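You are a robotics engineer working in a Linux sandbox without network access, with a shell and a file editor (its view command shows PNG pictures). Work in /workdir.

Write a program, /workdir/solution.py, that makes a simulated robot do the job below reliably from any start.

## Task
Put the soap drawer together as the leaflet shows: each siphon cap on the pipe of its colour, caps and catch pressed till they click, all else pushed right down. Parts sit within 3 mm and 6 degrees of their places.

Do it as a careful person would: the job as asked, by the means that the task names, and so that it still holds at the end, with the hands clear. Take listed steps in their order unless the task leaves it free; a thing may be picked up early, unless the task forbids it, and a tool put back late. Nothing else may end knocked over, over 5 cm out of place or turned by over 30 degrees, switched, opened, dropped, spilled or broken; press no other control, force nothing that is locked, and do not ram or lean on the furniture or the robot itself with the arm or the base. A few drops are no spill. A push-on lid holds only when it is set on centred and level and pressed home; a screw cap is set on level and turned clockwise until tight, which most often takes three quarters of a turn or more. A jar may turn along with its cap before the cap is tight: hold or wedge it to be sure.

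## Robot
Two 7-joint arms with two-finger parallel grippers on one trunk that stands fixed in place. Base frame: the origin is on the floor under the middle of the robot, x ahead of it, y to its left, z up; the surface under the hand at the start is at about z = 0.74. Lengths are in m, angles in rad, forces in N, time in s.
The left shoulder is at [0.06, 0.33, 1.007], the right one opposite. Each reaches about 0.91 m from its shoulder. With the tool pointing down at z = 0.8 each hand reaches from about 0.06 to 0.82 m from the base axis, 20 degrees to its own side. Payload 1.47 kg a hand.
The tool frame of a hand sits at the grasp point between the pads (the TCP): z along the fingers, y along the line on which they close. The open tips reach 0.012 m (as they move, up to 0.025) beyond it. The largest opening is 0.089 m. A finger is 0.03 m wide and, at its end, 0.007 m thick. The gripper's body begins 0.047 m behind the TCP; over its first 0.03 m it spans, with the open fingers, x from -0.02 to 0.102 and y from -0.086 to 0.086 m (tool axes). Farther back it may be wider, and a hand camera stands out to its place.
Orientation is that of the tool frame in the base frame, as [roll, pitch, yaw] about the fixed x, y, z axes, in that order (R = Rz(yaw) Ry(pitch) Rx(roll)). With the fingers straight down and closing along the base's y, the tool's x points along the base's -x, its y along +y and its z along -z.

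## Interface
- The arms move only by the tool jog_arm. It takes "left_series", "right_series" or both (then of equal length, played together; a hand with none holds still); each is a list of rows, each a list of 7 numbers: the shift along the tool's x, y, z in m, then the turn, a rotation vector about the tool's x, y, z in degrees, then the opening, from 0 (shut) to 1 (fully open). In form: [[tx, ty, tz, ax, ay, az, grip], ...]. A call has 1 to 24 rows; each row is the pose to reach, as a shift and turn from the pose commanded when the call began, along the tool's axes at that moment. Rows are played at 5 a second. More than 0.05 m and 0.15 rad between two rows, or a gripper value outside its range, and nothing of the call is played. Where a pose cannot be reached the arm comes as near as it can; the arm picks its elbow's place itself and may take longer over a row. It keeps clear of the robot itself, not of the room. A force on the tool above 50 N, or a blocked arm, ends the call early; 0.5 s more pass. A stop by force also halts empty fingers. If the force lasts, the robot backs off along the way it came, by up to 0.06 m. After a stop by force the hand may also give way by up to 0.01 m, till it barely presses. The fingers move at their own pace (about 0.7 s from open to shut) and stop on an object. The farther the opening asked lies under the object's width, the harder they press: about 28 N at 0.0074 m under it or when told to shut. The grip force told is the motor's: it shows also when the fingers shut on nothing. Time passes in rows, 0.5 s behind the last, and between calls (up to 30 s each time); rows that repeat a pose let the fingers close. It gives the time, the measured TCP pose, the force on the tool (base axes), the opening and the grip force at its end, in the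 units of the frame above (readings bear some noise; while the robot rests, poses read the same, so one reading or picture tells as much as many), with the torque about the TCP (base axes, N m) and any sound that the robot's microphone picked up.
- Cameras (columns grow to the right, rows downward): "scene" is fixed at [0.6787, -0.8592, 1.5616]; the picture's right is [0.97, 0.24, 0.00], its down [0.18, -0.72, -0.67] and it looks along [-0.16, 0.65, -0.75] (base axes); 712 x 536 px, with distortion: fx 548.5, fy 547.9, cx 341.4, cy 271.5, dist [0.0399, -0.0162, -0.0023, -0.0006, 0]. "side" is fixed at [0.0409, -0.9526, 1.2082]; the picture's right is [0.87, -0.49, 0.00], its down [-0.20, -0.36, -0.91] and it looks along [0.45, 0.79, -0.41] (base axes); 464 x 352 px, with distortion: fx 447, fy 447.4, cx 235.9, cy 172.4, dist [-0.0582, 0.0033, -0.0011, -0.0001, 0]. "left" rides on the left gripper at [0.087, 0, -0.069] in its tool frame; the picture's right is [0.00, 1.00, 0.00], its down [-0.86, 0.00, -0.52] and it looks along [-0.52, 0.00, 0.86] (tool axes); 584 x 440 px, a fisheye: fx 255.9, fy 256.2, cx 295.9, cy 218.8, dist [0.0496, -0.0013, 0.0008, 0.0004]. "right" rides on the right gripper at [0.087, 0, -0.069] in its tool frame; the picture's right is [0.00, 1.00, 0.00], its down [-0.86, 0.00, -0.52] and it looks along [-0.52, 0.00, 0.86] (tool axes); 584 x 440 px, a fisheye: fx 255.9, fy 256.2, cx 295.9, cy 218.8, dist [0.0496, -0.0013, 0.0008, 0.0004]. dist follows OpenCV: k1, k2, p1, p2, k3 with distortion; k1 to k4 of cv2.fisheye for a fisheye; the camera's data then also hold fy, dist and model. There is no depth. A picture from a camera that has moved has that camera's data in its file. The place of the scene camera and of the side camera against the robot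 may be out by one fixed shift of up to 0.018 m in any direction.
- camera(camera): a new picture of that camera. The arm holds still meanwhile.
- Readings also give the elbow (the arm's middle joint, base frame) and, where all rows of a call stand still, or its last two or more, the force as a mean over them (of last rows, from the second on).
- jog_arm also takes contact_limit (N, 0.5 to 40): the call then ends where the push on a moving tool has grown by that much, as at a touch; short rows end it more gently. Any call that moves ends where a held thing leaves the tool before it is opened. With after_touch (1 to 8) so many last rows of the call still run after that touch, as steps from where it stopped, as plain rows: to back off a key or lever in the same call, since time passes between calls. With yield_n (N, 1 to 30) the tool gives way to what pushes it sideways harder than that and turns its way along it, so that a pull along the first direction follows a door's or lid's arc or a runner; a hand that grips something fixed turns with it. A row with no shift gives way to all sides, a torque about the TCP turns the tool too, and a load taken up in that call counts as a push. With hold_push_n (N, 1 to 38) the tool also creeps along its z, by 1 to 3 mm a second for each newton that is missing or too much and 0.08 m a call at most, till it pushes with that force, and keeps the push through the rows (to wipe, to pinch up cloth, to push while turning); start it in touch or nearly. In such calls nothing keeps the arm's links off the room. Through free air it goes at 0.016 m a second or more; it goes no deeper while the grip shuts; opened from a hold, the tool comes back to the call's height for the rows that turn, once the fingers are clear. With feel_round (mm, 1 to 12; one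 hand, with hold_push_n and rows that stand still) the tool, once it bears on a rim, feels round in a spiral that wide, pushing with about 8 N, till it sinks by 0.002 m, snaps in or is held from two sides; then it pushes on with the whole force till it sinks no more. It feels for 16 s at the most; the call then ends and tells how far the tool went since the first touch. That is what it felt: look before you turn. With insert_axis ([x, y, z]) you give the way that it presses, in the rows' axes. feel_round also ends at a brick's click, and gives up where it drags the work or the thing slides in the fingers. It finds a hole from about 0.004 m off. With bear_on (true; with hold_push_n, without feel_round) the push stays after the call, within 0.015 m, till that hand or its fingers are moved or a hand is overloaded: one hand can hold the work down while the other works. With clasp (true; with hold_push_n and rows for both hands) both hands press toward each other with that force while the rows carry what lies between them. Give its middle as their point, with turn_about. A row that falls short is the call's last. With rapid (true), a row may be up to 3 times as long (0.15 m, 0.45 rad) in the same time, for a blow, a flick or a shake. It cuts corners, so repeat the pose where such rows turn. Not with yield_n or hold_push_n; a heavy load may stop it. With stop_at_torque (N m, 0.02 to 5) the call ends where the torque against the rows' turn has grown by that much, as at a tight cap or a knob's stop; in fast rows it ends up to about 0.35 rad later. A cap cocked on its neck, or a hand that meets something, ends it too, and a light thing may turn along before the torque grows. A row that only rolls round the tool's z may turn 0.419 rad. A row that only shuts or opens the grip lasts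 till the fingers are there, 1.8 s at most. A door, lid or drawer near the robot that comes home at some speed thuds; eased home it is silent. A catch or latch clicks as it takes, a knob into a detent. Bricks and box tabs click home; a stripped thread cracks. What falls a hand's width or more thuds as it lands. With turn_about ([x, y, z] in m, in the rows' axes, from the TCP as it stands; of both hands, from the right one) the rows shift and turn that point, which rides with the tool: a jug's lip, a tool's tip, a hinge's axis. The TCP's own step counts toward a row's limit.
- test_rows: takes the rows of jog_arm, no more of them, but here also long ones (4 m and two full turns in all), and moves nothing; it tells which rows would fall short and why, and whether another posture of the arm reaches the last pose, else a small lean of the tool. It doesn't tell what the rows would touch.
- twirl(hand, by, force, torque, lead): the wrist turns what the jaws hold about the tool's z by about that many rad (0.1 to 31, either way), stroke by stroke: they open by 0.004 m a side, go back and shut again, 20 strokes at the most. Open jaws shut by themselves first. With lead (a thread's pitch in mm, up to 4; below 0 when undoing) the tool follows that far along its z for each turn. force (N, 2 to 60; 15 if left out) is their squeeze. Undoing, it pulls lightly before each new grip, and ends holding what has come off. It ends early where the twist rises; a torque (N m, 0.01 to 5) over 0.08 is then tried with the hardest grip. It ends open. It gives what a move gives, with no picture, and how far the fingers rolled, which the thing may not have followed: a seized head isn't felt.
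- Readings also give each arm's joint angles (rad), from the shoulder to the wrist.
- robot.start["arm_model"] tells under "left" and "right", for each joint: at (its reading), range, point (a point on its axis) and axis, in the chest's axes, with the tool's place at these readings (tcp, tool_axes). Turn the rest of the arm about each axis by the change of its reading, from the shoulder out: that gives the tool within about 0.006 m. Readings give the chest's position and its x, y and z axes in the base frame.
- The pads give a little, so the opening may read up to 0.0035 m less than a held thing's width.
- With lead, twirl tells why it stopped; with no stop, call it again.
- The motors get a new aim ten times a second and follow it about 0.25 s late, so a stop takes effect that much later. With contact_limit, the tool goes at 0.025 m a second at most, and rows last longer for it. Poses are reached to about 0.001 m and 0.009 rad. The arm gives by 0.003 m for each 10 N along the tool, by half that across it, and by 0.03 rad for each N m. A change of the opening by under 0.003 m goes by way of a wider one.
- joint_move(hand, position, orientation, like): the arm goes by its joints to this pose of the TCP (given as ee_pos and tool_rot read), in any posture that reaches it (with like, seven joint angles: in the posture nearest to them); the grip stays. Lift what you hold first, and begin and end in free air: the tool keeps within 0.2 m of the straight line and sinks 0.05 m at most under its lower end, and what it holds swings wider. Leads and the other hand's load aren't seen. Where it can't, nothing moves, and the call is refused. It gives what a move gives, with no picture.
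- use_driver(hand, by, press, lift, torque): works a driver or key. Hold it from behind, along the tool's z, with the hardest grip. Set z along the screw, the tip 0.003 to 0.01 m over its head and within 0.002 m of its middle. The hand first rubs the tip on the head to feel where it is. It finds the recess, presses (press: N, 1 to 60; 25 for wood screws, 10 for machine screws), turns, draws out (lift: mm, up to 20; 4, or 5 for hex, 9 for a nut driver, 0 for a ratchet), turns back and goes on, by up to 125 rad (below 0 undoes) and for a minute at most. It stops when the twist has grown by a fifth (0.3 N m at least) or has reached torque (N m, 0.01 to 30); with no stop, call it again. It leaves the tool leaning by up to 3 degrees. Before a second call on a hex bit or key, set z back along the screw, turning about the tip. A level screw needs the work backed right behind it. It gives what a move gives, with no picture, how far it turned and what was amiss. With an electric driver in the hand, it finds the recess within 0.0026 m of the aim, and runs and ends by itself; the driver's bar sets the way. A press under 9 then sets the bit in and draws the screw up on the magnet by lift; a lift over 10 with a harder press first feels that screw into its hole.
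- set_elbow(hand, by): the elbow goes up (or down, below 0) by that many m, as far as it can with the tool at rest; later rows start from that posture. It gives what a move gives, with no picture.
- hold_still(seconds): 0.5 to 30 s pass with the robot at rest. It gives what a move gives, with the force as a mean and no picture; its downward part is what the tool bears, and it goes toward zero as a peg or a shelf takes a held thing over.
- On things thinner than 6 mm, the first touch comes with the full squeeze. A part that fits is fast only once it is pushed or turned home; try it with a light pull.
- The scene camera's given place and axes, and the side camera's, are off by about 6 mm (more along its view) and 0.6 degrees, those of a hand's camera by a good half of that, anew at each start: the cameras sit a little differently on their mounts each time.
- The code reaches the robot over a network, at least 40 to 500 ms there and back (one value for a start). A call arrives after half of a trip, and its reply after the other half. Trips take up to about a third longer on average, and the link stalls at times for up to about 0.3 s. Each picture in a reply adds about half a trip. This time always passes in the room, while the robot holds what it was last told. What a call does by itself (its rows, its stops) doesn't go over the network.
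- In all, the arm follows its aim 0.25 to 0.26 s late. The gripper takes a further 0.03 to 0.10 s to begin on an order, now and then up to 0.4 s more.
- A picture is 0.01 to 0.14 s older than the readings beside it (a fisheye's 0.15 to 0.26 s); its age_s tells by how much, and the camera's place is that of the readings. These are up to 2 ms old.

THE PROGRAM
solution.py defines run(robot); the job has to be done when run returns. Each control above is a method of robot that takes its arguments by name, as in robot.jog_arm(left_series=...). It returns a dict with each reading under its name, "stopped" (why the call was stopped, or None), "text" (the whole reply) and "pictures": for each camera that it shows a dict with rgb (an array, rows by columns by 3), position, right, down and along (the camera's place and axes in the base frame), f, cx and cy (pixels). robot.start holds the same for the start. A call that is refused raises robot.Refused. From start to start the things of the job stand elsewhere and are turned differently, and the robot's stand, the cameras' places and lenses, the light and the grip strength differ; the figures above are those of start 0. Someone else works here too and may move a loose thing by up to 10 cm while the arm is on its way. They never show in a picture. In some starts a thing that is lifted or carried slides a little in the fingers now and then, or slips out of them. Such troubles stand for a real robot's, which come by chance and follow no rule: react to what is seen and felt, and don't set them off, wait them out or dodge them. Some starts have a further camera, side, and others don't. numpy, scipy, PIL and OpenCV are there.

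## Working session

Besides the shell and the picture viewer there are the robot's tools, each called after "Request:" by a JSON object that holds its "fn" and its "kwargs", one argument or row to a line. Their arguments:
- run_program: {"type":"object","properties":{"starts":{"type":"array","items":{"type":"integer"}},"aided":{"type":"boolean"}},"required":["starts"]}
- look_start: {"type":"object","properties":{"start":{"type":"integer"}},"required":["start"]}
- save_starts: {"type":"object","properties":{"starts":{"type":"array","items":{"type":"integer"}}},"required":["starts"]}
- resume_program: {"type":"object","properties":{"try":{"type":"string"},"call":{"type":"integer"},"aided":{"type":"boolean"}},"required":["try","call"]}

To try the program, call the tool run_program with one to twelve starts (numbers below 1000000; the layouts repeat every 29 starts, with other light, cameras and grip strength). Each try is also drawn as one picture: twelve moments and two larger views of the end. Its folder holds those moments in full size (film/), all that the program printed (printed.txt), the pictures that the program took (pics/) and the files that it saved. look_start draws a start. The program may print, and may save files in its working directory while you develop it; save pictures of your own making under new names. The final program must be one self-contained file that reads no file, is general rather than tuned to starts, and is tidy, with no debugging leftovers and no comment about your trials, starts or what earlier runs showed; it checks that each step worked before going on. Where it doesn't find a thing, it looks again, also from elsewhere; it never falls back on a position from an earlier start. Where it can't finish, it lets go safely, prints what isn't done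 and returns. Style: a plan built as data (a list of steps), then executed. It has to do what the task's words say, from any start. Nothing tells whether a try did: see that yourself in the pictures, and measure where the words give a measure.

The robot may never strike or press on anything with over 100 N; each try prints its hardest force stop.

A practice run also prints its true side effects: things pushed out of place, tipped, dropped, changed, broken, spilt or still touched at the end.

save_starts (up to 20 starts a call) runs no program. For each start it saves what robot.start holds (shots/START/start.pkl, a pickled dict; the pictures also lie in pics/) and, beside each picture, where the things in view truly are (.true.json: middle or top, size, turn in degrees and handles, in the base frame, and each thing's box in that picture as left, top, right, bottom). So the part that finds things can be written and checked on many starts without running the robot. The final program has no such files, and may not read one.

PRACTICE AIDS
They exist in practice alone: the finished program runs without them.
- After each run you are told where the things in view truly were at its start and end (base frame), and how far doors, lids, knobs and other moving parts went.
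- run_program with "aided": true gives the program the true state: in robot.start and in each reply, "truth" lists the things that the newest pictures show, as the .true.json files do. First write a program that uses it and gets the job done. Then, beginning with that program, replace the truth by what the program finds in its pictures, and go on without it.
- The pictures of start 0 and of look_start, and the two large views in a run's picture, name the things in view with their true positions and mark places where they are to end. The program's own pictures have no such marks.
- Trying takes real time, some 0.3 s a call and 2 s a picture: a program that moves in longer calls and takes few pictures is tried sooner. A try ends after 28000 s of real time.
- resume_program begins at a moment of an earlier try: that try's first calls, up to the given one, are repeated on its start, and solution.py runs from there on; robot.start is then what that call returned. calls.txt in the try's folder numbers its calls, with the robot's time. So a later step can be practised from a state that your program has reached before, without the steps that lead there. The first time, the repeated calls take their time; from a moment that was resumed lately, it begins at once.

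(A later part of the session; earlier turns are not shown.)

```bash
cd /workdir; cat src/50_arm* src/60_cell*
```

```text
# ---------------------------------------------------------------- the arms

FULL_OPENING = 0.089
IDLE_OPENING = 0.012
DOWN = np.diag([-1.0, 1.0, -1.0])


def tip_reach(opening):
    """How far the finger tips stand beyond the TCP; they swing forward as they shut."""
    return np.sqrt(0.055 ** 2 - (opening / 2 - 0.009) ** 2) - 0.03


@functools.lru_cache(None)
def hand_boxes(opening):
    """The gripper, its camera and the wrist in the tool's frame."""
    tip, side = tip_reach(opening) * 1000, opening * 500
    spans = [[span(18), span(40), (-47, tip - 42)], [(-26, 36), span(53), (-150, -45)],
             [(-62, -26), span(35), (-118, -72)], [(36, 116), span(24), (-102, -54)],
             [span(44), span(44), (-290, -150)]]
    for s in (-1, 1):
        spans += [[span(15), (s * side, s * (side + 7)), (tip - 42, tip)],
                  [span(10), (s * side, s * (side + 13.5)), (tip - 45, tip - 11)],
                  [span(17), (s * (side + 2), s * (side + 26)), (tip - 55, tip - 36)],
                  [span(17), (s * (side + 2), s * (side + 50)), (-85, tip - 55)]]
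    return Boxes.spanning(np.array(spans) / 1000)


class Chain:
    """An arm's kinematics, for many postures at once."""

    def __init__(self, start, side):
        model = start["arm_model"][side]
        chest = pose(start["chest position"], np.transpose(start["chest axes"]))
        self.zero, self.range = np.array(model["at"]), np.array(model["range"])
        self.points, self.axes = carry(chest, model["point"]), unit(np.array(model["axis"]) @ chest[:3, :3].T)
        self.tool = chest @ pose(model["tcp"], Rotation.from_matrix(np.transpose(model["tool_axes"])).as_matrix())
        self.shoulder = self.points[0]
        self.limits = self.range + [0.15, -0.15]
        self.limits[3, 0] = 0.72

    def forward(self, joints):
        """The tool frames, and each joint's point and axis."""
        frames, points, axes = np.tile(np.eye(4), (len(joints), 1, 1)), [], []
        for point, axis, angle in zip(self.points, self.axes, (joints - self.zero).T):
            points.append(frames[:, :3, :3] @ point + frames[:, :3, 3])
            axes.append(frames[:, :3, :3] @ axis)
            step = np.tile(np.eye(4), (len(joints), 1, 1))
            step[:, :3, :3] = Rotation.from_rotvec(angle[:, None] * axis).as_matrix()
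            step[:, :3, 3] = point - step[:, :3, :3] @ point
            frames = frames @ step
        return frames @ self.tool, np.stack(points, 1), np.stack(axes, 1)

    def slack(self, frames):
        """How much farther than these tool frames the arm could comfortably stretch."""
        wrist = frames[..., :3, 3] - 0.247 * frames[..., :3, 2] - self.shoulder
        along = (wrist * frames[..., :3, 2]).sum(-1)
        aside = np.sqrt(np.maximum((wrist ** 2).sum(-1) - along ** 2, 0))
        return 0.632 - np.hypot(along, aside - 0.076)

    def solve(self, frames):
        """Elbow-up postures for the tool frames, and which of them are well within the joints' ranges."""
        frames = np.asarray(frames).reshape(-1, 4, 4)
        if not len(frames):
            return np.zeros((0, 7)), np.zeros(0, bool)
        wrist = frames[:, :3, 3] - 0.247 * frames[:, :3, 2] - self.shoulder
        rest = np.tile([0.0, 0.2, 0.0, 1.4, 0.0, 1.2, 0.0], (len(frames), 1))
        ahead = self.forward(rest[:1])[1][0, 5] - self.shoulder
        bearing = np.arctan2(wrist[:, 1], wrist[:, 0]) - np.arctan2(ahead[1], ahead[0])
        rest[:, 0] = np.sign(self.axes[0, 2]) * wrapped(bearing)
        joints = rest.copy()
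        for k in range(22):
            reached, points, axes = self.forward(joints)
            swing = turn_of(frames[:, :3, :3] @ reached[:, :3, :3].transpose(0, 2, 1))
            if k == 0:
                joints[:, 6] = (swing * axes[:, 6]).sum(1)
                continue
            error = np.c_[frames[:, :3, 3] - reached[:, :3, 3], 0.3 * swing]
            slopes = np.concatenate([np.cross(axes, reached[:, None, :3, 3] - points), 0.3 * axes], 2)
            normal = slopes.transpose(0, 2, 1) @ slopes + 1e-4 * np.eye(6)
            step = (slopes @ np.linalg.solve(normal, error[..., None]))[..., 0]
            joints += step * np.minimum(1, 0.4 / (np.abs(step).max(1, keepdims=True) + 1e-9))
            joints[:, :6] = joints[:, :6].clip(*self.limits[:6].T)
        joints[:, 6] = wrapped(joints[:, 6])
        return joints, (np.linalg.norm(error, axis=1) < 0.002) & (np.abs(joints[:, 6]) < 2.85)

    def links(self, joints):
        """Boxes round the upper arm, the forearm and the wrist."""
        frames, points, _ = self.forward(np.array([joints], float))
        line = [*points[0, [1, 3, 5]], carry(frames[0], -0.2 * Z)]
        middles, axes, halves = [], [], []
        for start, end in zip(line, line[1:]):
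            along = unit(end - start)
            aside = unit(np.cross(along, Z + 0.01 * X))
            middles.append((start + end) / 2)
            axes.append(np.c_[along, aside, np.cross(along, aside)])
            halves.append([np.linalg.norm(end - start) / 2 + 0.04, 0.05, 0.05])
        return Boxes(np.array(middles), np.array(axes), np.array(halves))


def glide(start, end, stride=0.045, spin=None):
    """Frames a row apart on a straight line; the tool's z swings the short way while it rolls by `spin`."""
    swing = swing_between(start[:3, 2], end[:3, 2])
    if spin is None:
        spin = roll_between(start, end)
    way = end[:3, 3] - start[:3, 3]
    count = int(np.ceil(max(np.linalg.norm(way) / stride, np.hypot(np.linalg.norm(swing), spin) / 0.14, 1e-6)))
    return [pose(start[:3, 3] + share * way, turn(share * swing) @ start[:3, :3] @ turn(share * spin * Z))
            for share in np.arange(1, count + 1) / count]


class Hand:
    """One arm with its gripper and camera: its newest readings and its plain moves."""

    def __init__(self, robot, side):
        self.robot, self.side = robot, side
        self.chain, self.lens = Chain(robot.start, side), Lens()
        self.outward = Y if side == "left" else -Y
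        self.read(robot.start)
        self.asked = self.opening
        self.camera = inverse(self.frame) @ camera_frame(robot.start["pictures"][side])
        self.load, self.clicked = None, False

    def read(self, reply):
        side = self.side
        self.frame = pose(reply[f"{side}_ee_pos"], Rotation.from_euler("xyz", reply[f"{side}_tool_rot"]).as_matrix())
        self.force, self.joints = np.array(reply[f"{side}_force"]), np.array(reply[f"{side}_joint angles"])
        self.opening = float(np.clip(reply[f"{side}_opening"], 0, FULL_OPENING))
        self.reply = reply

    def boxes(self):
        return hand_boxes(round(self.opening, 3)).at(self.frame)

    def body(self):
        return Boxes.joined([self.boxes(), self.chain.links(self.joints)])

    def held(self):
        return self.frame @ inverse(self.load.grasp.frame)

    def rows(self, base, frames):
        moves = [twist_of(inverse(base) @ frame) for frame in frames]
        for before, move in zip(moves, moves[1:]):
            other_way = move[3:] - 2 * np.pi * unit(move[3:])
            move[3:] = min(move[3:], other_way, key=lambda spin: np.linalg.norm(spin - before[3:]))
        return {f"{self.side}_series": [[*move[:3].tolist(), *np.degrees(move[3:]).tolist(),
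                                         min(1.0, self.asked / FULL_OPENING)] for move in moves]}

    def play(self, frames, **options):
        """Leads the tool through the frames; false where the robot stopped it early."""
        base, calls = self.frame, -(-len(frames) // 24)
        for chunk in np.array_split(np.array(frames), calls):
            self.read(self.robot.jog_arm(**self.rows(base, chunk), **options))
            self.clicked |= any(sound in str(self.reply.get("heard")) for sound in ("snap", "click"))
            if self.reply["stopped"]:
                return False
            base = chunk[-1]
        return True

    def rest(self, rows=1):
        return self.play([self.frame] * rows)

    def follow(self, frames):
        """Plays a path and waits for the arm; true if it has come to the path's end."""
        if not self.play(frames + frames[-1:]):
            return False
        for _ in range(4):
            before = self.frame
            if gap(before, frames[-1])[0] < 0.005 or not self.rest() or gap(before, self.frame)[0] < 0.0005:
                break
        distance, angle = gap(self.frame, frames[-1])
        return distance < 0.012 and angle < 0.06

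    def trim(self, target, within=0.0004, lever=0.05):
        """Works off what the arm's play leaves between the tool and a frame close by."""
        for attempt in range(6):
            distance, angle = gap(self.frame, target)
            if max(distance, angle * lever) < within * (1 + 0.25 * attempt):
                break
            self.play(glide(self.frame, between(self.frame, target, 1.0 if distance > 0.0015 else 0.7)))

    def feel(self, target, limit, stride=0.004):
        """Goes straight and slowly to the target; false if it met a push of `limit` on the way."""
        return self.play(glide(self.frame, target, stride), contact_limit=limit)

    def push(self, force, rows=6):
        """Bears straight down with that force."""
        self.play([self.frame] * rows, hold_push_n=force, insert_axis=(-self.frame[2, :3]).tolist())

    def set_opening(self, opening):
        self.asked = float(np.clip(opening, 0, FULL_OPENING))
        self.rest(2)

    def reaches_along(self, frames):
        """Whether the robot itself expects to follow these frames from its present posture."""
        picks = np.unique(np.linspace(0, len(frames) - 1, min(len(frames), 24)).round().astype(int))
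        reply = self.robot.test_rows(**self.rows(self.frame, [frames[k] for k in picks]))
        return f"{self.side} hand would fall short" not in reply

# ---------------------------------------------------------------- the cell: what is where, and how to get about

SAFE_HEIGHT = TABLE + 0.078


class Trouble(Exception):
    """Something did not go as meant; the step goes on from what is then seen."""


@dataclass(eq=False)
class Grasp:
    """The tool's frame in a thing's own, the width between the pads, and how poor a hold that is."""
    frame: np.ndarray
    width: float
    cost: float = 0.0


@dataclass
class Load:
    kind: Kind
    grasp: Grasp

    def fills(self, opening):
        return max(0.0008, self.grasp.width - 0.0045) < opening < self.grasp.width + 0.003


class Cell:
    """The two hands and all that is known of the table."""

    def __init__(self, robot):
        self.robot = robot
        self.hands = [Hand(robot, "left"), Hand(robot, "right")]
        self.at, self.fitted, self.ground = {}, [], None

    def other(self, hand):
        return self.hands[hand is self.hands[0]]

    def holder(self, kind):
        return next((hand for hand in self.hands if hand.load and hand.load.kind is kind), None)

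    def where(self, kind):
        return self.holder(kind).held() if self.holder(kind) else self.at[kind]

    def note(self, kind, frame):
        """Takes down where a thing is; what is fitted into the shell goes along with it."""
        for part in self.fitted if kind is SHELL else ():
            self.at[part] = frame @ inverse(self.at[SHELL]) @ self.at[part]
        self.at[kind] = frame

    def things(self, *without):
        """Boxes round all that is not in a hand."""
        return Boxes.joined([kind.shape.boxes.at(frame) for kind, frame in self.at.items()
                             if kind not in without and not self.holder(kind)]
                            + ([self.ground.back_row] if self.ground else []))

    def screens(self, kind):
        """Boxes round all that may hide the thing from a camera."""
        return Boxes.joined([self.things(kind)] + [hand.load.kind.shape.boxes.at(hand.held()) for hand in self.hands
                                                   if hand.load and hand.load.kind is not kind])


def room(boxes, obstacles, far=0.03):
    """The least gap between the boxes and the table or the obstacles."""
    above = boxes.lowest() - TABLE
    return above if above < 0 else min(above, boxes.clearance(obstacles, far))


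def outfit(hand):
    """The hand and what it holds, in the tool's frame."""
    boxes = [hand_boxes(round(opening, 3)) for opening in {hand.opening, hand.opening if hand.load else hand.asked}]
    return Boxes.joined(boxes + ([hand.load.kind.shape.boxes.at(inverse(hand.load.grasp.frame))] if hand.load else []))


def whole_arm(hand):
    return Boxes.joined([outfit(hand).at(hand.frame), hand.chain.links(hand.joints)])


def backed(tool, distance):
    return tool @ pose(-distance * Z)


def effort(hand, frame, joints):
    """Roughly the seconds it takes to get to a frame."""
    swing = np.linalg.norm(swing_between(hand.frame[:3, 2], frame[:3, 2]))
    return max(gap(hand.frame, frame)[0] / 0.2, np.hypot(swing, joints[6] - hand.joints[6]) / 0.7)


def raised(hand, frame, height):
    """The frame lifted to at least that height, and drawn in where the arm would not reach it."""
    lifted = shifted(frame, Z * max(0.0, height - frame[2, 3]))
    short = min(0.0, hand.chain.slack(frame)) - hand.chain.slack(lifted)
    return shifted(lifted, unit((hand.chain.shoulder - frame[:3, 3]) * [1, 1, 0]) * 1.2 * max(0.0, short))


def route(hand, target, height, spin):
    """Up to a height, across and down again, with a pause at each corner."""
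    up, over = raised(hand, hand.frame, height), raised(hand, target, height)
    rise = glide(hand.frame, up) + [up] if gap(hand.frame, up)[0] > 0.001 else []
    fall = [over] + glide(over, target) if gap(over, target)[0] > 0.001 else []
    return rise + glide(up, over, spin=spin) + fall


def clear_paths(hand, target, obstacles):
    """Paths to the target that keep clear of the obstacles and cross the table at a safe height."""
    chain, moving = hand.chain, outfit(hand)
    ends = [(frame, room(moving.at(frame), obstacles), moving.at(frame).lowest()) for frame in (hand.frame, target)]

    def clear(frame):
        boxes, wide, low = moving.at(frame), 0.02, SAFE_HEIGHT
        for end, gap_there, lowest in ends:
            wide = min(wide, min(gap_there, 0.8 * gap_there) - 0.002 + 0.15 * gap(frame, end)[0])
            low = min(low, lowest - 0.004 + np.linalg.norm((frame - end)[:2, 3]) + 0.1 * gap(frame, end)[1])
        return boxes.lowest() >= low and room(boxes, obstacles) >= wide

    joints, roll = chain.solve(target)[0][0], roll_between(hand.frame, target)
    wanted = (np.sign(chain.axes[6] @ chain.tool[:3, 2]) * (joints[6] - hand.joints[6])
              + (joints[0] - hand.joints[0]) * chain.axes[0] @ target[:3, 2])
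    heights = TABLE + np.arange(0.1, 0.42, 0.03)
    heights = [0.0, *heights[heights > min(hand.frame[2, 3], target[2, 3]) + 0.01]]
    for spin in sorted((roll, roll - np.copysign(2 * np.pi, roll)), key=lambda spin: abs(spin - wanted)):
        paths = (route(hand, target, height, spin) for height in heights)
        yield from itertools.islice((path for path in paths if all(map(clear, path))), 0, 5, 2)


def check_load(cell, hand):
    """Notes it where a held thing has slipped out."""
    if hand.load and not hand.load.fills(hand.opening):
        kind, place = hand.load.kind, carry(hand.held(), hand.load.kind.shape.middle)
        hand.load = None
        cell.note(kind, shifted(rests_of(kind)[0], place * [1, 1, 0]))
        raise Trouble(f"the {kind.name} slipped out of the fingers")


def travel(cell, hand, target, aside=True):
    """Takes a hand to a frame through free air; with `aside` the other hand makes way if need be."""
    other = cell.other(hand)
    there = Boxes.joined([outfit(hand).at(target), hand.chain.links(hand.chain.solve(target)[0][0])])
    if aside and there.clearance(whole_arm(other), 0.05) < 0.04:
        park(cell, other)
    for attempt in range(3):
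        obstacles = Boxes.joined([cell.things(), whole_arm(other).grown(0.005)])
        path = next(filter(hand.reaches_along, clear_paths(hand, target, obstacles)), None)
        arrived = path and hand.follow(path)
        check_load(cell, hand)
        if arrived:
            return
        if aside and attempt == 0 and not is_parked(other):
            park(cell, other)
        elif attempt < 2:
            unwind(cell, hand, target)
    raise Trouble(f"the {hand.side} hand found no way")


def unwind(cell, hand, target):
    """Brings an arm into a fresh posture, high above its own side of the table."""
    hand.follow(glide(hand.frame, raised(hand, hand.frame, TABLE + 0.3)))
    frame = pose(hand.chain.shoulder * [0, 1, 0] + [0.45, 0, TABLE + 0.3], target[:3, :3])
    try:
        hand.read(cell.robot.joint_move(
            hand=hand.side, position=frame[:3, 3].tolist(), like=hand.chain.solve(frame)[0][0].tolist(),
            orientation=Rotation.from_matrix(frame[:3, :3]).as_euler("xyz").tolist()))
    except cell.robot.Refused:
        pass


def parking_spot(hand):
    return hand.outward * 0.46 + [0.38, 0, TABLE + 0.25]


def is_parked(hand):
    return np.linalg.norm(hand.frame[:3, 3] - parking_spot(hand)) < 0.03


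def park(cell, hand):
    """Takes a hand out to its own side, clear of the work."""
    if not is_parked(hand):
        frames = [pose(parking_spot(hand), turn(heading * Z) @ DOWN) for heading in np.arange(12) * np.pi / 6]
        choices = [(effort(hand, frame, joints) + 0.5 * abs(joints[6]), k) for k, (frame, joints, fine)
                   in enumerate(zip(frames, *hand.chain.solve(frames))) if fine]
        travel(cell, hand, frames[min(choices)[1]], aside=False)
```

```bash
cd /workdir; cat src/70_look* src/80_grasp*
```

```text
# ---------------------------------------------------------------- looking

SEEN, CLEARLY_SEEN = 0.22, 0.36
SURVEY_SPOTS = ((0.52, 0.06), (0.72, 0.1), (0.72, 0.4), (0.5, 0.38))


def picture(cell, hand):
    reply = cell.robot.camera(camera=hand.side)
    return View(reply["pictures"][hand.side], hand.lens, Boxes.joined([hand.boxes(), cell.other(hand).body()]))


def looking(hand, point, distance, heading, lean):
    """The tool frame from which the camera sees the point, a little above the fingers."""
    rotation = turn(heading * Z) @ turn(lean * Y) @ DOWN
    return pose(point - rotation @ carry(hand.camera, [0, -0.12 * distance, distance]), rotation)


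def viewpoints(cell, hand, kind, frame, distance, earlier):
    """Free tool frames to look at a thing from: first those near at hand that show much of it, and anew."""
    middle, other = carry(frame, kind.shape.middle), cell.other(hand)
    tools = [looking(hand, middle, distance, heading, lean) for heading in np.arange(16) * np.pi / 8
             for lean in (0.5, 0.25, 0.0, -0.25, -0.5, -0.75)]
    busy = Boxes.joined([whole_arm(other).at(pose(-drop * Z)) for drop in (0, 0.06) if other.load])
    things = cell.things()
    screens = Boxes.joined([cell.screens(kind)] + [other.body()] * bool(other.load))
    choices = []
    for tool, joints, fine in zip(tools, *hand.chain.solve(tools)):
        boxes = outfit(hand).at(tool)
        if not fine or hand.chain.slack(tool) < 0 or boxes.lowest() < SAFE_HEIGHT or room(boxes, things) < 0.02:
            continue
        if Boxes.joined([boxes, hand.chain.links(joints)]).clearance(busy, 0.05) < 0.03:
            continue
        eye = (tool @ hand.camera)[:3, 3]
        index, outline = kind.shape.edges_from(carry(inverse(frame), eye))
        points = carry(frame, kind.shape.points[index[outline]])
        shown = ~Boxes.joined([screens, boxes]).hide(eye, points)
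        if shown.mean() > 0.15:
            spread = np.linalg.eigvalsh(np.cov(unit(points[shown] - eye).T))[1:].prod() ** 0.25
            news = min([np.linalg.norm(np.cross(unit(eye - middle), unit(view.frame[:3, 3] - middle)))
                        for view in earlier] + [0.8])
            choices.append((np.log(shown.mean() * spread * (news + 0.05)) - 0.07 * effort(hand, tool, joints), tool))
    return [tool for _, tool in sorted(choices, key=lambda choice: -choice[0])]


def look_at(cell, hands, kind, frame, distance, earlier):
    """A picture of a thing by the first of the hands that gets to a viewpoint, or None."""
    for hand in hands:
        for tool in [tool for extra in (0, 0.05, 0.12) for tool in
                     viewpoints(cell, hand, kind, frame, distance + extra, earlier)[:2]][:2]:
            try:
                travel(cell, hand, tool, aside=not cell.other(hand).load)
                return picture(cell, hand)
            except Trouble:
                pass
    return None


def nearest_hands(cell, point):
    return sorted(cell.hands, key=lambda hand: np.linalg.norm(hand.chain.shoulder - point) + bool(hand.load))


def survey(cell):
    """Pictures of the whole table, straight down from high above."""
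    views, rotation = [], turn(np.pi * Z) @ turn(0.54 * Y) @ DOWN
    for hand in (hand for hand in cell.hands if not hand.load):
        park(cell, cell.other(hand))
        hand.asked = IDLE_OPENING
        for x, y in SURVEY_SPOTS:
            eye = hand.outward * y + [x, 0, TABLE + 0.41]
            travel(cell, hand, pose(eye - rotation @ hand.camera[:3, 3], rotation))
            views.append(picture(cell, hand))
    return views


def search(cell, kind, views, rests, within=np.inf):
    """The best fit of a thing anywhere so near its last known place, or None."""
    near = carry(cell.at.get(kind, np.eye(4)), kind.shape.middle)
    others = {other: frame for other, frame in cell.at.items() if other is not kind}
    walls = [other.shape.boxes.at(frame).grown(0.005) for other, frame in others.items()
             if other in (SHELL, PANEL) and kind.shape.colour == "white"]
    fits = identify(kind, rests, views, cell.ground.floors(others, near, within),
                    Boxes.joined([cell.screens(kind), *walls]))
    return fits[0] if fits else None


def calibrate(cell):
    """Learns how the two cameras really sit, from pictures of the shell from several sides."""
    views = []
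    for hand in cell.hands[::-1]:
        own = []
        for _ in range(4):
            own += filter(None, [look_at(cell, [hand], SHELL, cell.at[SHELL], 0.22, own)])
        views += own
    fit = settled(SHELL, cell.at[SHELL], cell.screens(SHELL))
    former = [(hand.lens.twist, hand.lens.weight) for hand in cell.hands]
    adjust([fit], views, (12, 8, 5, 3, 2, 1.5), calibrate=True)
    if fit.score < CLEARLY_SEEN:
        for hand, (twist_before, weight) in zip(cell.hands, former):
            hand.lens.twist, hand.lens.weight = twist_before, weight
        raise Trouble("the shell was not seen clearly")
    cell.note(SHELL, fit.frame)


def take_stock(cell):
    """Finds the table, the shell and then every other thing."""
    cell.at.clear()
    views = survey(cell)
    cell.ground = Ground(views)
    shell = search(cell, SHELL, views[:4], rests_of(SHELL)[:1])
    if shell is None:
        raise Trouble("the shell was not found")
    cell.note(SHELL, shell.frame)
    calibrate(cell)
    for kind in (RACK, PANEL, BLUE_CAP, YELLOW_CAP, SIEVE, CUP, COVER, CATCH, ORANGE, GREEN, DIVIDER):
        for rests in (rests_of(kind)[:3 if kind in (CATCH, DIVIDER) else 1], rests_of(kind)):
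            fit = search(cell, kind, views, rests)
            if fit and fit.score > SEEN:
                cell.note(kind, fit.frame)
                break


def half_turns(kind, frame):
    """The frame, and those half a turn from it in which the thing may look much the same."""
    axes = {DIVIDER: (X, Y, Z), ORANGE: (X,), GREEN: (X,), COVER: (Z,), PANEL: (Z,)}.get(kind, ())
    about = pose(kind.shape.middle)
    return [frame] + [frame @ about @ pose(rotation=turn(np.pi * axis)) @ inverse(about) for axis in axes]


def refit(cell, kind, views, frames):
    """The best fit of a resting thing that starts from one of the frames."""
    fits = [settled(kind, frame, cell.screens(kind)) for frame in frames]
    for fit in fits:
        adjust([fit], views)
    return max(fits, key=lambda fit: fit.score + 0.015 * (fit is fits[0]))


def locate(cell, kind):
    """Looks closely at a thing, and farther and farther round if it is not there; gives the views of it."""
    views = []
    for attempt, within in enumerate((0.14, 0.14, 0.3, np.inf, 0.14, 0.14)):
        if kind in cell.at:
            hands = nearest_hands(cell, cell.at[kind][:3, 3])
            distance = 0.3 if within > 0.2 else 0.22 if kind is SHELL else 0.17
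            views += filter(None, [look_at(cell, hands, kind, cell.at[kind], distance, views[-2:])])
            fit = refit(cell, kind, views[-2:], half_turns(kind, cell.at[kind]))
            if fit.score > CLEARLY_SEEN - 0.02 * attempt:
                cell.note(kind, fit.frame)
                if attempt or stands_firmly(kind, fit.frame):
                    return views[-2:]
                continue
        if within == np.inf or kind not in cell.at:
            views, within = survey(cell), np.inf
        fit = search(cell, kind, views, rests_of(kind)[:1 if kind is SHELL else None], within)
        if fit and fit.score > SEEN:
            cell.note(kind, fit.frame)
    raise Trouble(f"the {kind.name} was not found")


def gauge(cell, hand, views, turned=False, keep=True):
    """Measures how the held thing sits between the pads; false if the pictures do not show it."""
    kind, grasp, axes = hand.load.kind, hand.load.grasp, hand.frame[:3, :3]
    contact = hand.frame @ pose(Z * (tip_reach(grasp.width) - 0.007))

    def fitted(frame):
        fit = Fit(kind.shape, frame, leeway(frame, axes, (0.005, 0.001, 0.005), (0.02, 0.1, 0.02)), cell.screens(kind))
        adjust([fit], views)
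        return fit

    starts = half_turns(kind, hand.held()) if turned else [hand.held()]
    fit = max(map(fitted, starts), key=lambda fit: fit.score)
    if fit.score < CLEARLY_SEEN + 0.15:
        slides = [contact @ twist([x, 0, z, 0, swing, 0]) @ inverse(contact) @ fit.prior for x in (-0.008, 0, 0.008)
                  for z in (0, 0.008) for swing in (-0.4, -0.2, 0, 0.2, 0.4)]
        slid = max(map(fitted, slides), key=lambda fit: fit.score)
        fit = slid if slid.score > fit.score + 0.06 else fit
    if fit.score > SEEN and keep:
        hand.load.grasp = Grasp(inverse(fit.frame) @ hand.frame, grasp.width)
    return fit.score > SEEN


def remeasure(cell, kind, views, keep=True):
    """Whether the pictures show a thing about where it is taken to be; if so, its frame is set right."""
    if cell.holder(kind):
        return gauge(cell, cell.holder(kind), views, keep=keep)
    fit = refit(cell, kind, views, [cell.at[kind]])
    if fit.score > SEEN and keep:
        cell.note(kind, fit.frame)
    return fit.score > SEEN

# ---------------------------------------------------------------- choosing grasps

BACK_OFF = 0.045
TILTS = np.radians([0, 12, -12, 24, -24, 36, -36, 48, -48])
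PICK_SPARES, RELEASE_SPARES = (0.016, 0.009, 0.005), (0.007, 0.004)


@dataclass
class Stand:
    """A hand at a thing: its grasp, the thing's frame, how wide the fingers may open there, and the cost."""
    hand: Hand
    grasp: Grasp
    thing: np.ndarray
    opening: float
    cost: float = 0.0

    @property
    def tool(self):
        return self.thing @ self.grasp.frame


@functools.lru_cache(None)
def grasps_of(kind, pressing=False):
    """Every grasp that a thing's pinches allow, or every way to press on it."""
    grasps = []
    for rank, pinch in enumerate(pinch for pinch in kind.pinches if (pinch.width == 0) == pressing):
        width, across = pinch.width / 1000, np.eye(3)[pinch.axis]
        ways = [side * axis for axis in np.delete(np.eye(3), pinch.axis, 0) for side in (1, -1)]
        for (k, point), (j, depth), way, tilt in itertools.product(
                enumerate(pinch.points), enumerate(pinch.depths), ways, TILTS):
            aside = np.cross(across, way)
            along = way * np.cos(tilt) + aside * np.sin(tilt)
            tip = (point + way * (depth - 15 * abs(np.sin(tilt))) + aside * 10 * np.sin(2 * tilt)) / 1000
            grasps += [Grasp(pose(tip - along * tip_reach(width), np.c_[np.cross(closing, along), closing, along]),
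                             width, 0.25 * rank ** 2 + 0.02 * k + 0.12 * j) for closing in (across, -across)]
    return grasps


@functools.lru_cache(None)
def skewed_grasps_of(kind):
    """Grasps that come at a thing's faces askew; they do for sliding it, as it turns to fit the fingers."""
    return [Grasp(about @ standing(0, 0, 0, skew) @ inverse(about) @ grasp.frame, grasp.width, grasp.cost + abs(skew))
            for grasp in grasps_of(kind) if grasp.frame[2, 2] < -0.5 and abs(grasp.frame[2, 1]) < 0.1
            for about in [pose(carry(grasp.frame, 0.015 * Z))] for skew in (-0.7, -0.45, -0.2, 0.2, 0.45, 0.7)]


def drawing_back(tool, opening):
    """The room that a hand takes on its way to a frame or from it."""
    return Boxes.joined([hand_boxes(round(opening, 3)).at(backed(tool, share * BACK_OFF))
                         for share in np.linspace(0, 1, 4)])


def lifting(tool, opening):
    return Boxes.joined([hand_boxes(round(opening, 3)).at(shifted(tool, rise * Z)) for rise in (0, 0.02, 0.04)])


@functools.lru_cache(None)
def goes_round(kind, grasp, opening):
    """Whether the hand gets into a grasp without meeting the thing itself."""
    return drawing_back(grasp.frame, opening).clearance(kind.shape.boxes, 0.0) > -0.0008


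def stands(cell, hand, kind, frame, grasps, spares):
    """For each grasp that it can, the best way for a hand to take or leave a thing in a frame."""
    frames, obstacles, found = np.array(kind.alike(frame)), cell.things(kind), []
    tools = frames @ np.reshape([grasp.frame for grasp in grasps], (-1, 1, 4, 4))
    tilt = np.arccos(np.clip(-tools[..., 2, 2], -1, 1))
    slack = np.minimum(hand.chain.slack(tools), hand.chain.slack(pose(0.05 * Z) @ tools))
    likely = (tilt < 1.0) & (slack > 0)
    joints, fine = hand.chain.solve(tools[likely])
    costs = 2 * tilt ** 2 + 0.2 * ramp(slack, 0.03, 0)
    costs[likely] += np.where(fine, 0.2 * ramp(np.abs(joints[:, 6]), 2.0, 2.85), np.inf)
    costs[~likely] = np.inf
    for grasp, row, bounds in zip(grasps, tools, costs):
        best = Stand(hand, grasp, frame, 0.0, np.inf)
        for k, (rank, spare) in itertools.product(np.argsort(bounds), enumerate(spares)):
            cost, opening = bounds[k] + grasp.cost + 0.2 * rank, min(FULL_OPENING, grasp.width + spare)
            if cost < best.cost and goes_round(kind, grasp, opening):
                wide = room(Boxes.joined([drawing_back(row[k], opening), lifting(row[k], grasp.width)]), obstacles, 0.004)
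                cost += 0.6 * ramp(wide, 0.004, 0)
                if wide > 0.0008 and cost < best.cost:
                    best = Stand(hand, grasp, frames[k], opening, cost)
        found += [best] * bool(best.cost < np.inf)
    return sorted(found, key=lambda stand: stand.cost)


def all_stands(cell, kind, frame, grasps, spares):
    return sorted((stand for hand in cell.hands for stand in stands(cell, hand, kind, frame, grasps, spares)),
                  key=lambda stand: stand.cost)


def picks_of(cell, kind, frame):
    return all_stands(cell, kind, frame, grasps_of(kind), PICK_SPARES)


def best_carry(cell, kind, picks, frame):
    """The best of the picks from which the same hand can leave the thing in the frame, with that stand."""
    pairs = []
    for hand in cell.hands:
        own = {pick.grasp: pick for pick in picks if pick.hand is hand}
        pairs += [(own[place.grasp], place) for place in stands(cell, hand, kind, frame, list(own), RELEASE_SPARES)]
    return min(pairs, key=lambda pair: pair[0].cost + pair[1].cost, default=None)


def free_frames(cell, kind, rests):
    """Frames in which a thing could rest on free table, first where both hands reach best."""
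    radius = np.linalg.norm(kind.shape.corners - kind.shape.middle, axis=1).max()
    spots, obstacles = cell.ground.grid[::6, ::6].reshape(-1, 3), cell.things(kind)
    spots = sorted(spots[cell.ground.margin(spots) > radius + 0.02],
                   key=lambda spot: max(np.linalg.norm(hand.chain.shoulder - spot) for hand in cell.hands))
    for spot, rest, heading in itertools.product(spots, rests, np.arange(0, 2 * np.pi / min(kind.fold, 2), np.pi / 4)):
        frame = standing(*spot[:2], 0, heading) @ rest
        if spot[0] > 0.36 and kind.shape.boxes.at(frame).clearance(obstacles) > 0.028:
            yield frame


def best_stopover(cell, kind, picks, rests, goal=None):
    """A pick and a place on the table for a thing; if a goal is given, one from which it can be carried there."""
    pairs = (best_carry(cell, kind, picks, frame) for frame in itertools.islice(free_frames(cell, kind, rests), 60))
    for pick, place in itertools.islice(filter(None, pairs), 8):
        if goal is None or best_carry(cell, kind, picks_of(cell, kind, place.thing), goal):
            return pick, place
    return None


def meeting(giver, taker):
    """A frame above the table in which both hands can have their grasps on a thing, or None."""
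    one, other = giver.grasp.frame, taker.grasp.frame
    if not -0.6 < one[:3, 2] @ other[:3, 2] < 0.75 or drawing_back(one, giver.grasp.width + 0.012).clearance(
            drawing_back(other, taker.grasp.width + PICK_SPARES[0]), 0.008) < 0.007:
        return None
    across, up, outward = unit(other[:3, 2] - one[:3, 2]), -unit(other[:3, 2] + one[:3, 2]), giver.hand.outward
    level = np.c_[np.cross(outward, Z), outward, Z] @ np.c_[np.cross(across, up), across, up].T
    frames = np.array([pose((ahead, 0, TABLE + 0.2), turn(heading * Z) @ level) @ pose(-(one + other)[:3, 3] / 2)
                       for heading in (0, 0.35, -0.35, 0.7, -0.7) for ahead in (0.5, 0.44, 0.56)])
    postures = [stand.hand.chain.solve(frames @ stand.grasp.frame) for stand in (giver, taker)]
    for frame, giving, gives, taking, takes in zip(frames, *postures[0], *postures[1]):
        if gives and takes and giver.hand.chain.links(giving).clearance(taker.hand.chain.links(taking)) > 0.02:
            return frame
    return None


def best_handover(cell, kind, picks, goal):
    """The stands of a hand that can pick a thing and of the other, which can take it from there to the goal."""
    places = [Stand(place.hand, Grasp(same @ place.grasp.frame, place.grasp.width), goal, 0.0, place.cost)
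              for place in all_stands(cell, kind, goal, grasps_of(kind), RELEASE_SPARES)[:150]
              for same in kind.alike(np.eye(4))[::max(1, kind.fold // 4)]]
    pairs = [(pick, place) for pick in picks[:150] for place in places if pick.hand is not place.hand]
    for pick, place in sorted(pairs, key=lambda pair: pair[0].cost + pair[1].cost):
        frame = meeting(pick, place)
        if frame is not None:
            return pick, Stand(place.hand, place.grasp, frame, min(FULL_OPENING, place.grasp.width + PICK_SPARES[0]))
    return None


def ease(cell, step, shell):
    """How easily the hand that is to bring a part reaches its place, were the shell in that frame."""
    spot = pose(carry(shell, step.place[:3, 3] * [1, 1, 0]) + 0.11 * Z, DOWN)
    near = nearest_hands(cell, cell.at.get(step.kind, shell)[:3, 3])
    return min(hand.chain.slack(spot) for hand in near[:2 if step.kind is DIVIDER else 1])


def first_slide(cell, kind, picks, frames):
    """The first of the frames to which one of the picks can slide a thing over free table, with that pick."""
    start, boxes = cell.at[kind], kind.shape.boxes
    obstacles = cell.things(kind, *(cell.fitted if kind is SHELL else ()))
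    tight = min(0.008, boxes.at(start).clearance(obstacles) - 0.001)
    for frame in frames:
        path = np.array(glide(start, frame, 0.015))
        if cell.ground.margin(carry(frame, boxes.middle)).min() < 0.02 or any(
                boxes.at(passed).clearance(obstacles) < tight for passed in path):
            continue
        for pick in picks[:40]:
            tools, chain = path @ inverse(start) @ pick.tool, pick.hand.chain
            if chain.slack(tools).min() > 0 and all(room(drawing_back(tool, pick.opening), obstacles) > 0.002
                                                    for tool in tools) and chain.solve(tools)[1].all():
                return pick, tools[-1]
    return None


def shifts_of(frame):
    return [shifted(frame, (x, y, 0)) for x in np.arange(-0.24, 0.07, 0.015) for y in np.arange(-0.18, 0.19, 0.015)]


def shell_slide(cell, steps):
    """A slide of the shell to where the steps left are easier and the last part has room; or None."""
    shell, last = cell.at[SHELL], steps[-1]
    whole = Boxes.joined([SHELL.shape.boxes, last.kind.shape.boxes.at(last.place)])
    obstacles = cell.things(SHELL, *cell.fitted, last.kind)

    def worth(frame):
        eases = np.minimum([ease(cell, step, frame) for step in steps], 0.03)
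        cramped = ramp(whole.at(frame).clearance(obstacles), 0.008, 0.002)
        return (eases[0] + eases.min() + eases.mean()) / 3 - 0.05 * gap(frame, shell)[0] - 0.05 * cramped

    needed = worth(shell) + 0.012
    frames = sorted((frame for frame in shifts_of(shell) if worth(frame) > needed), key=worth, reverse=True)
    return frames and first_slide(cell, SHELL, picks_of(cell, SHELL, shell), frames)


def nearer_slide(cell, kind, picks):
    """A slide that brings a far thing within easy reach, or nearer to it; or None."""
    start = cell.at[kind]

    def worth(frame):
        spot = pose(carry(frame, kind.shape.middle) + 0.02 * Z, DOWN)
        return min(0.02, max(hand.chain.slack(spot) for hand in cell.hands)) - 0.1 * gap(frame, start)[0]

    needed = worth(start) + 0.02
    frames = sorted((frame for frame in shifts_of(start) if worth(frame) > needed), key=worth, reverse=True)
    return frames and first_slide(cell, kind, picks or all_stands(
        cell, kind, start, skewed_grasps_of(kind), (0.016, 0.028, 0.04)), frames)
```

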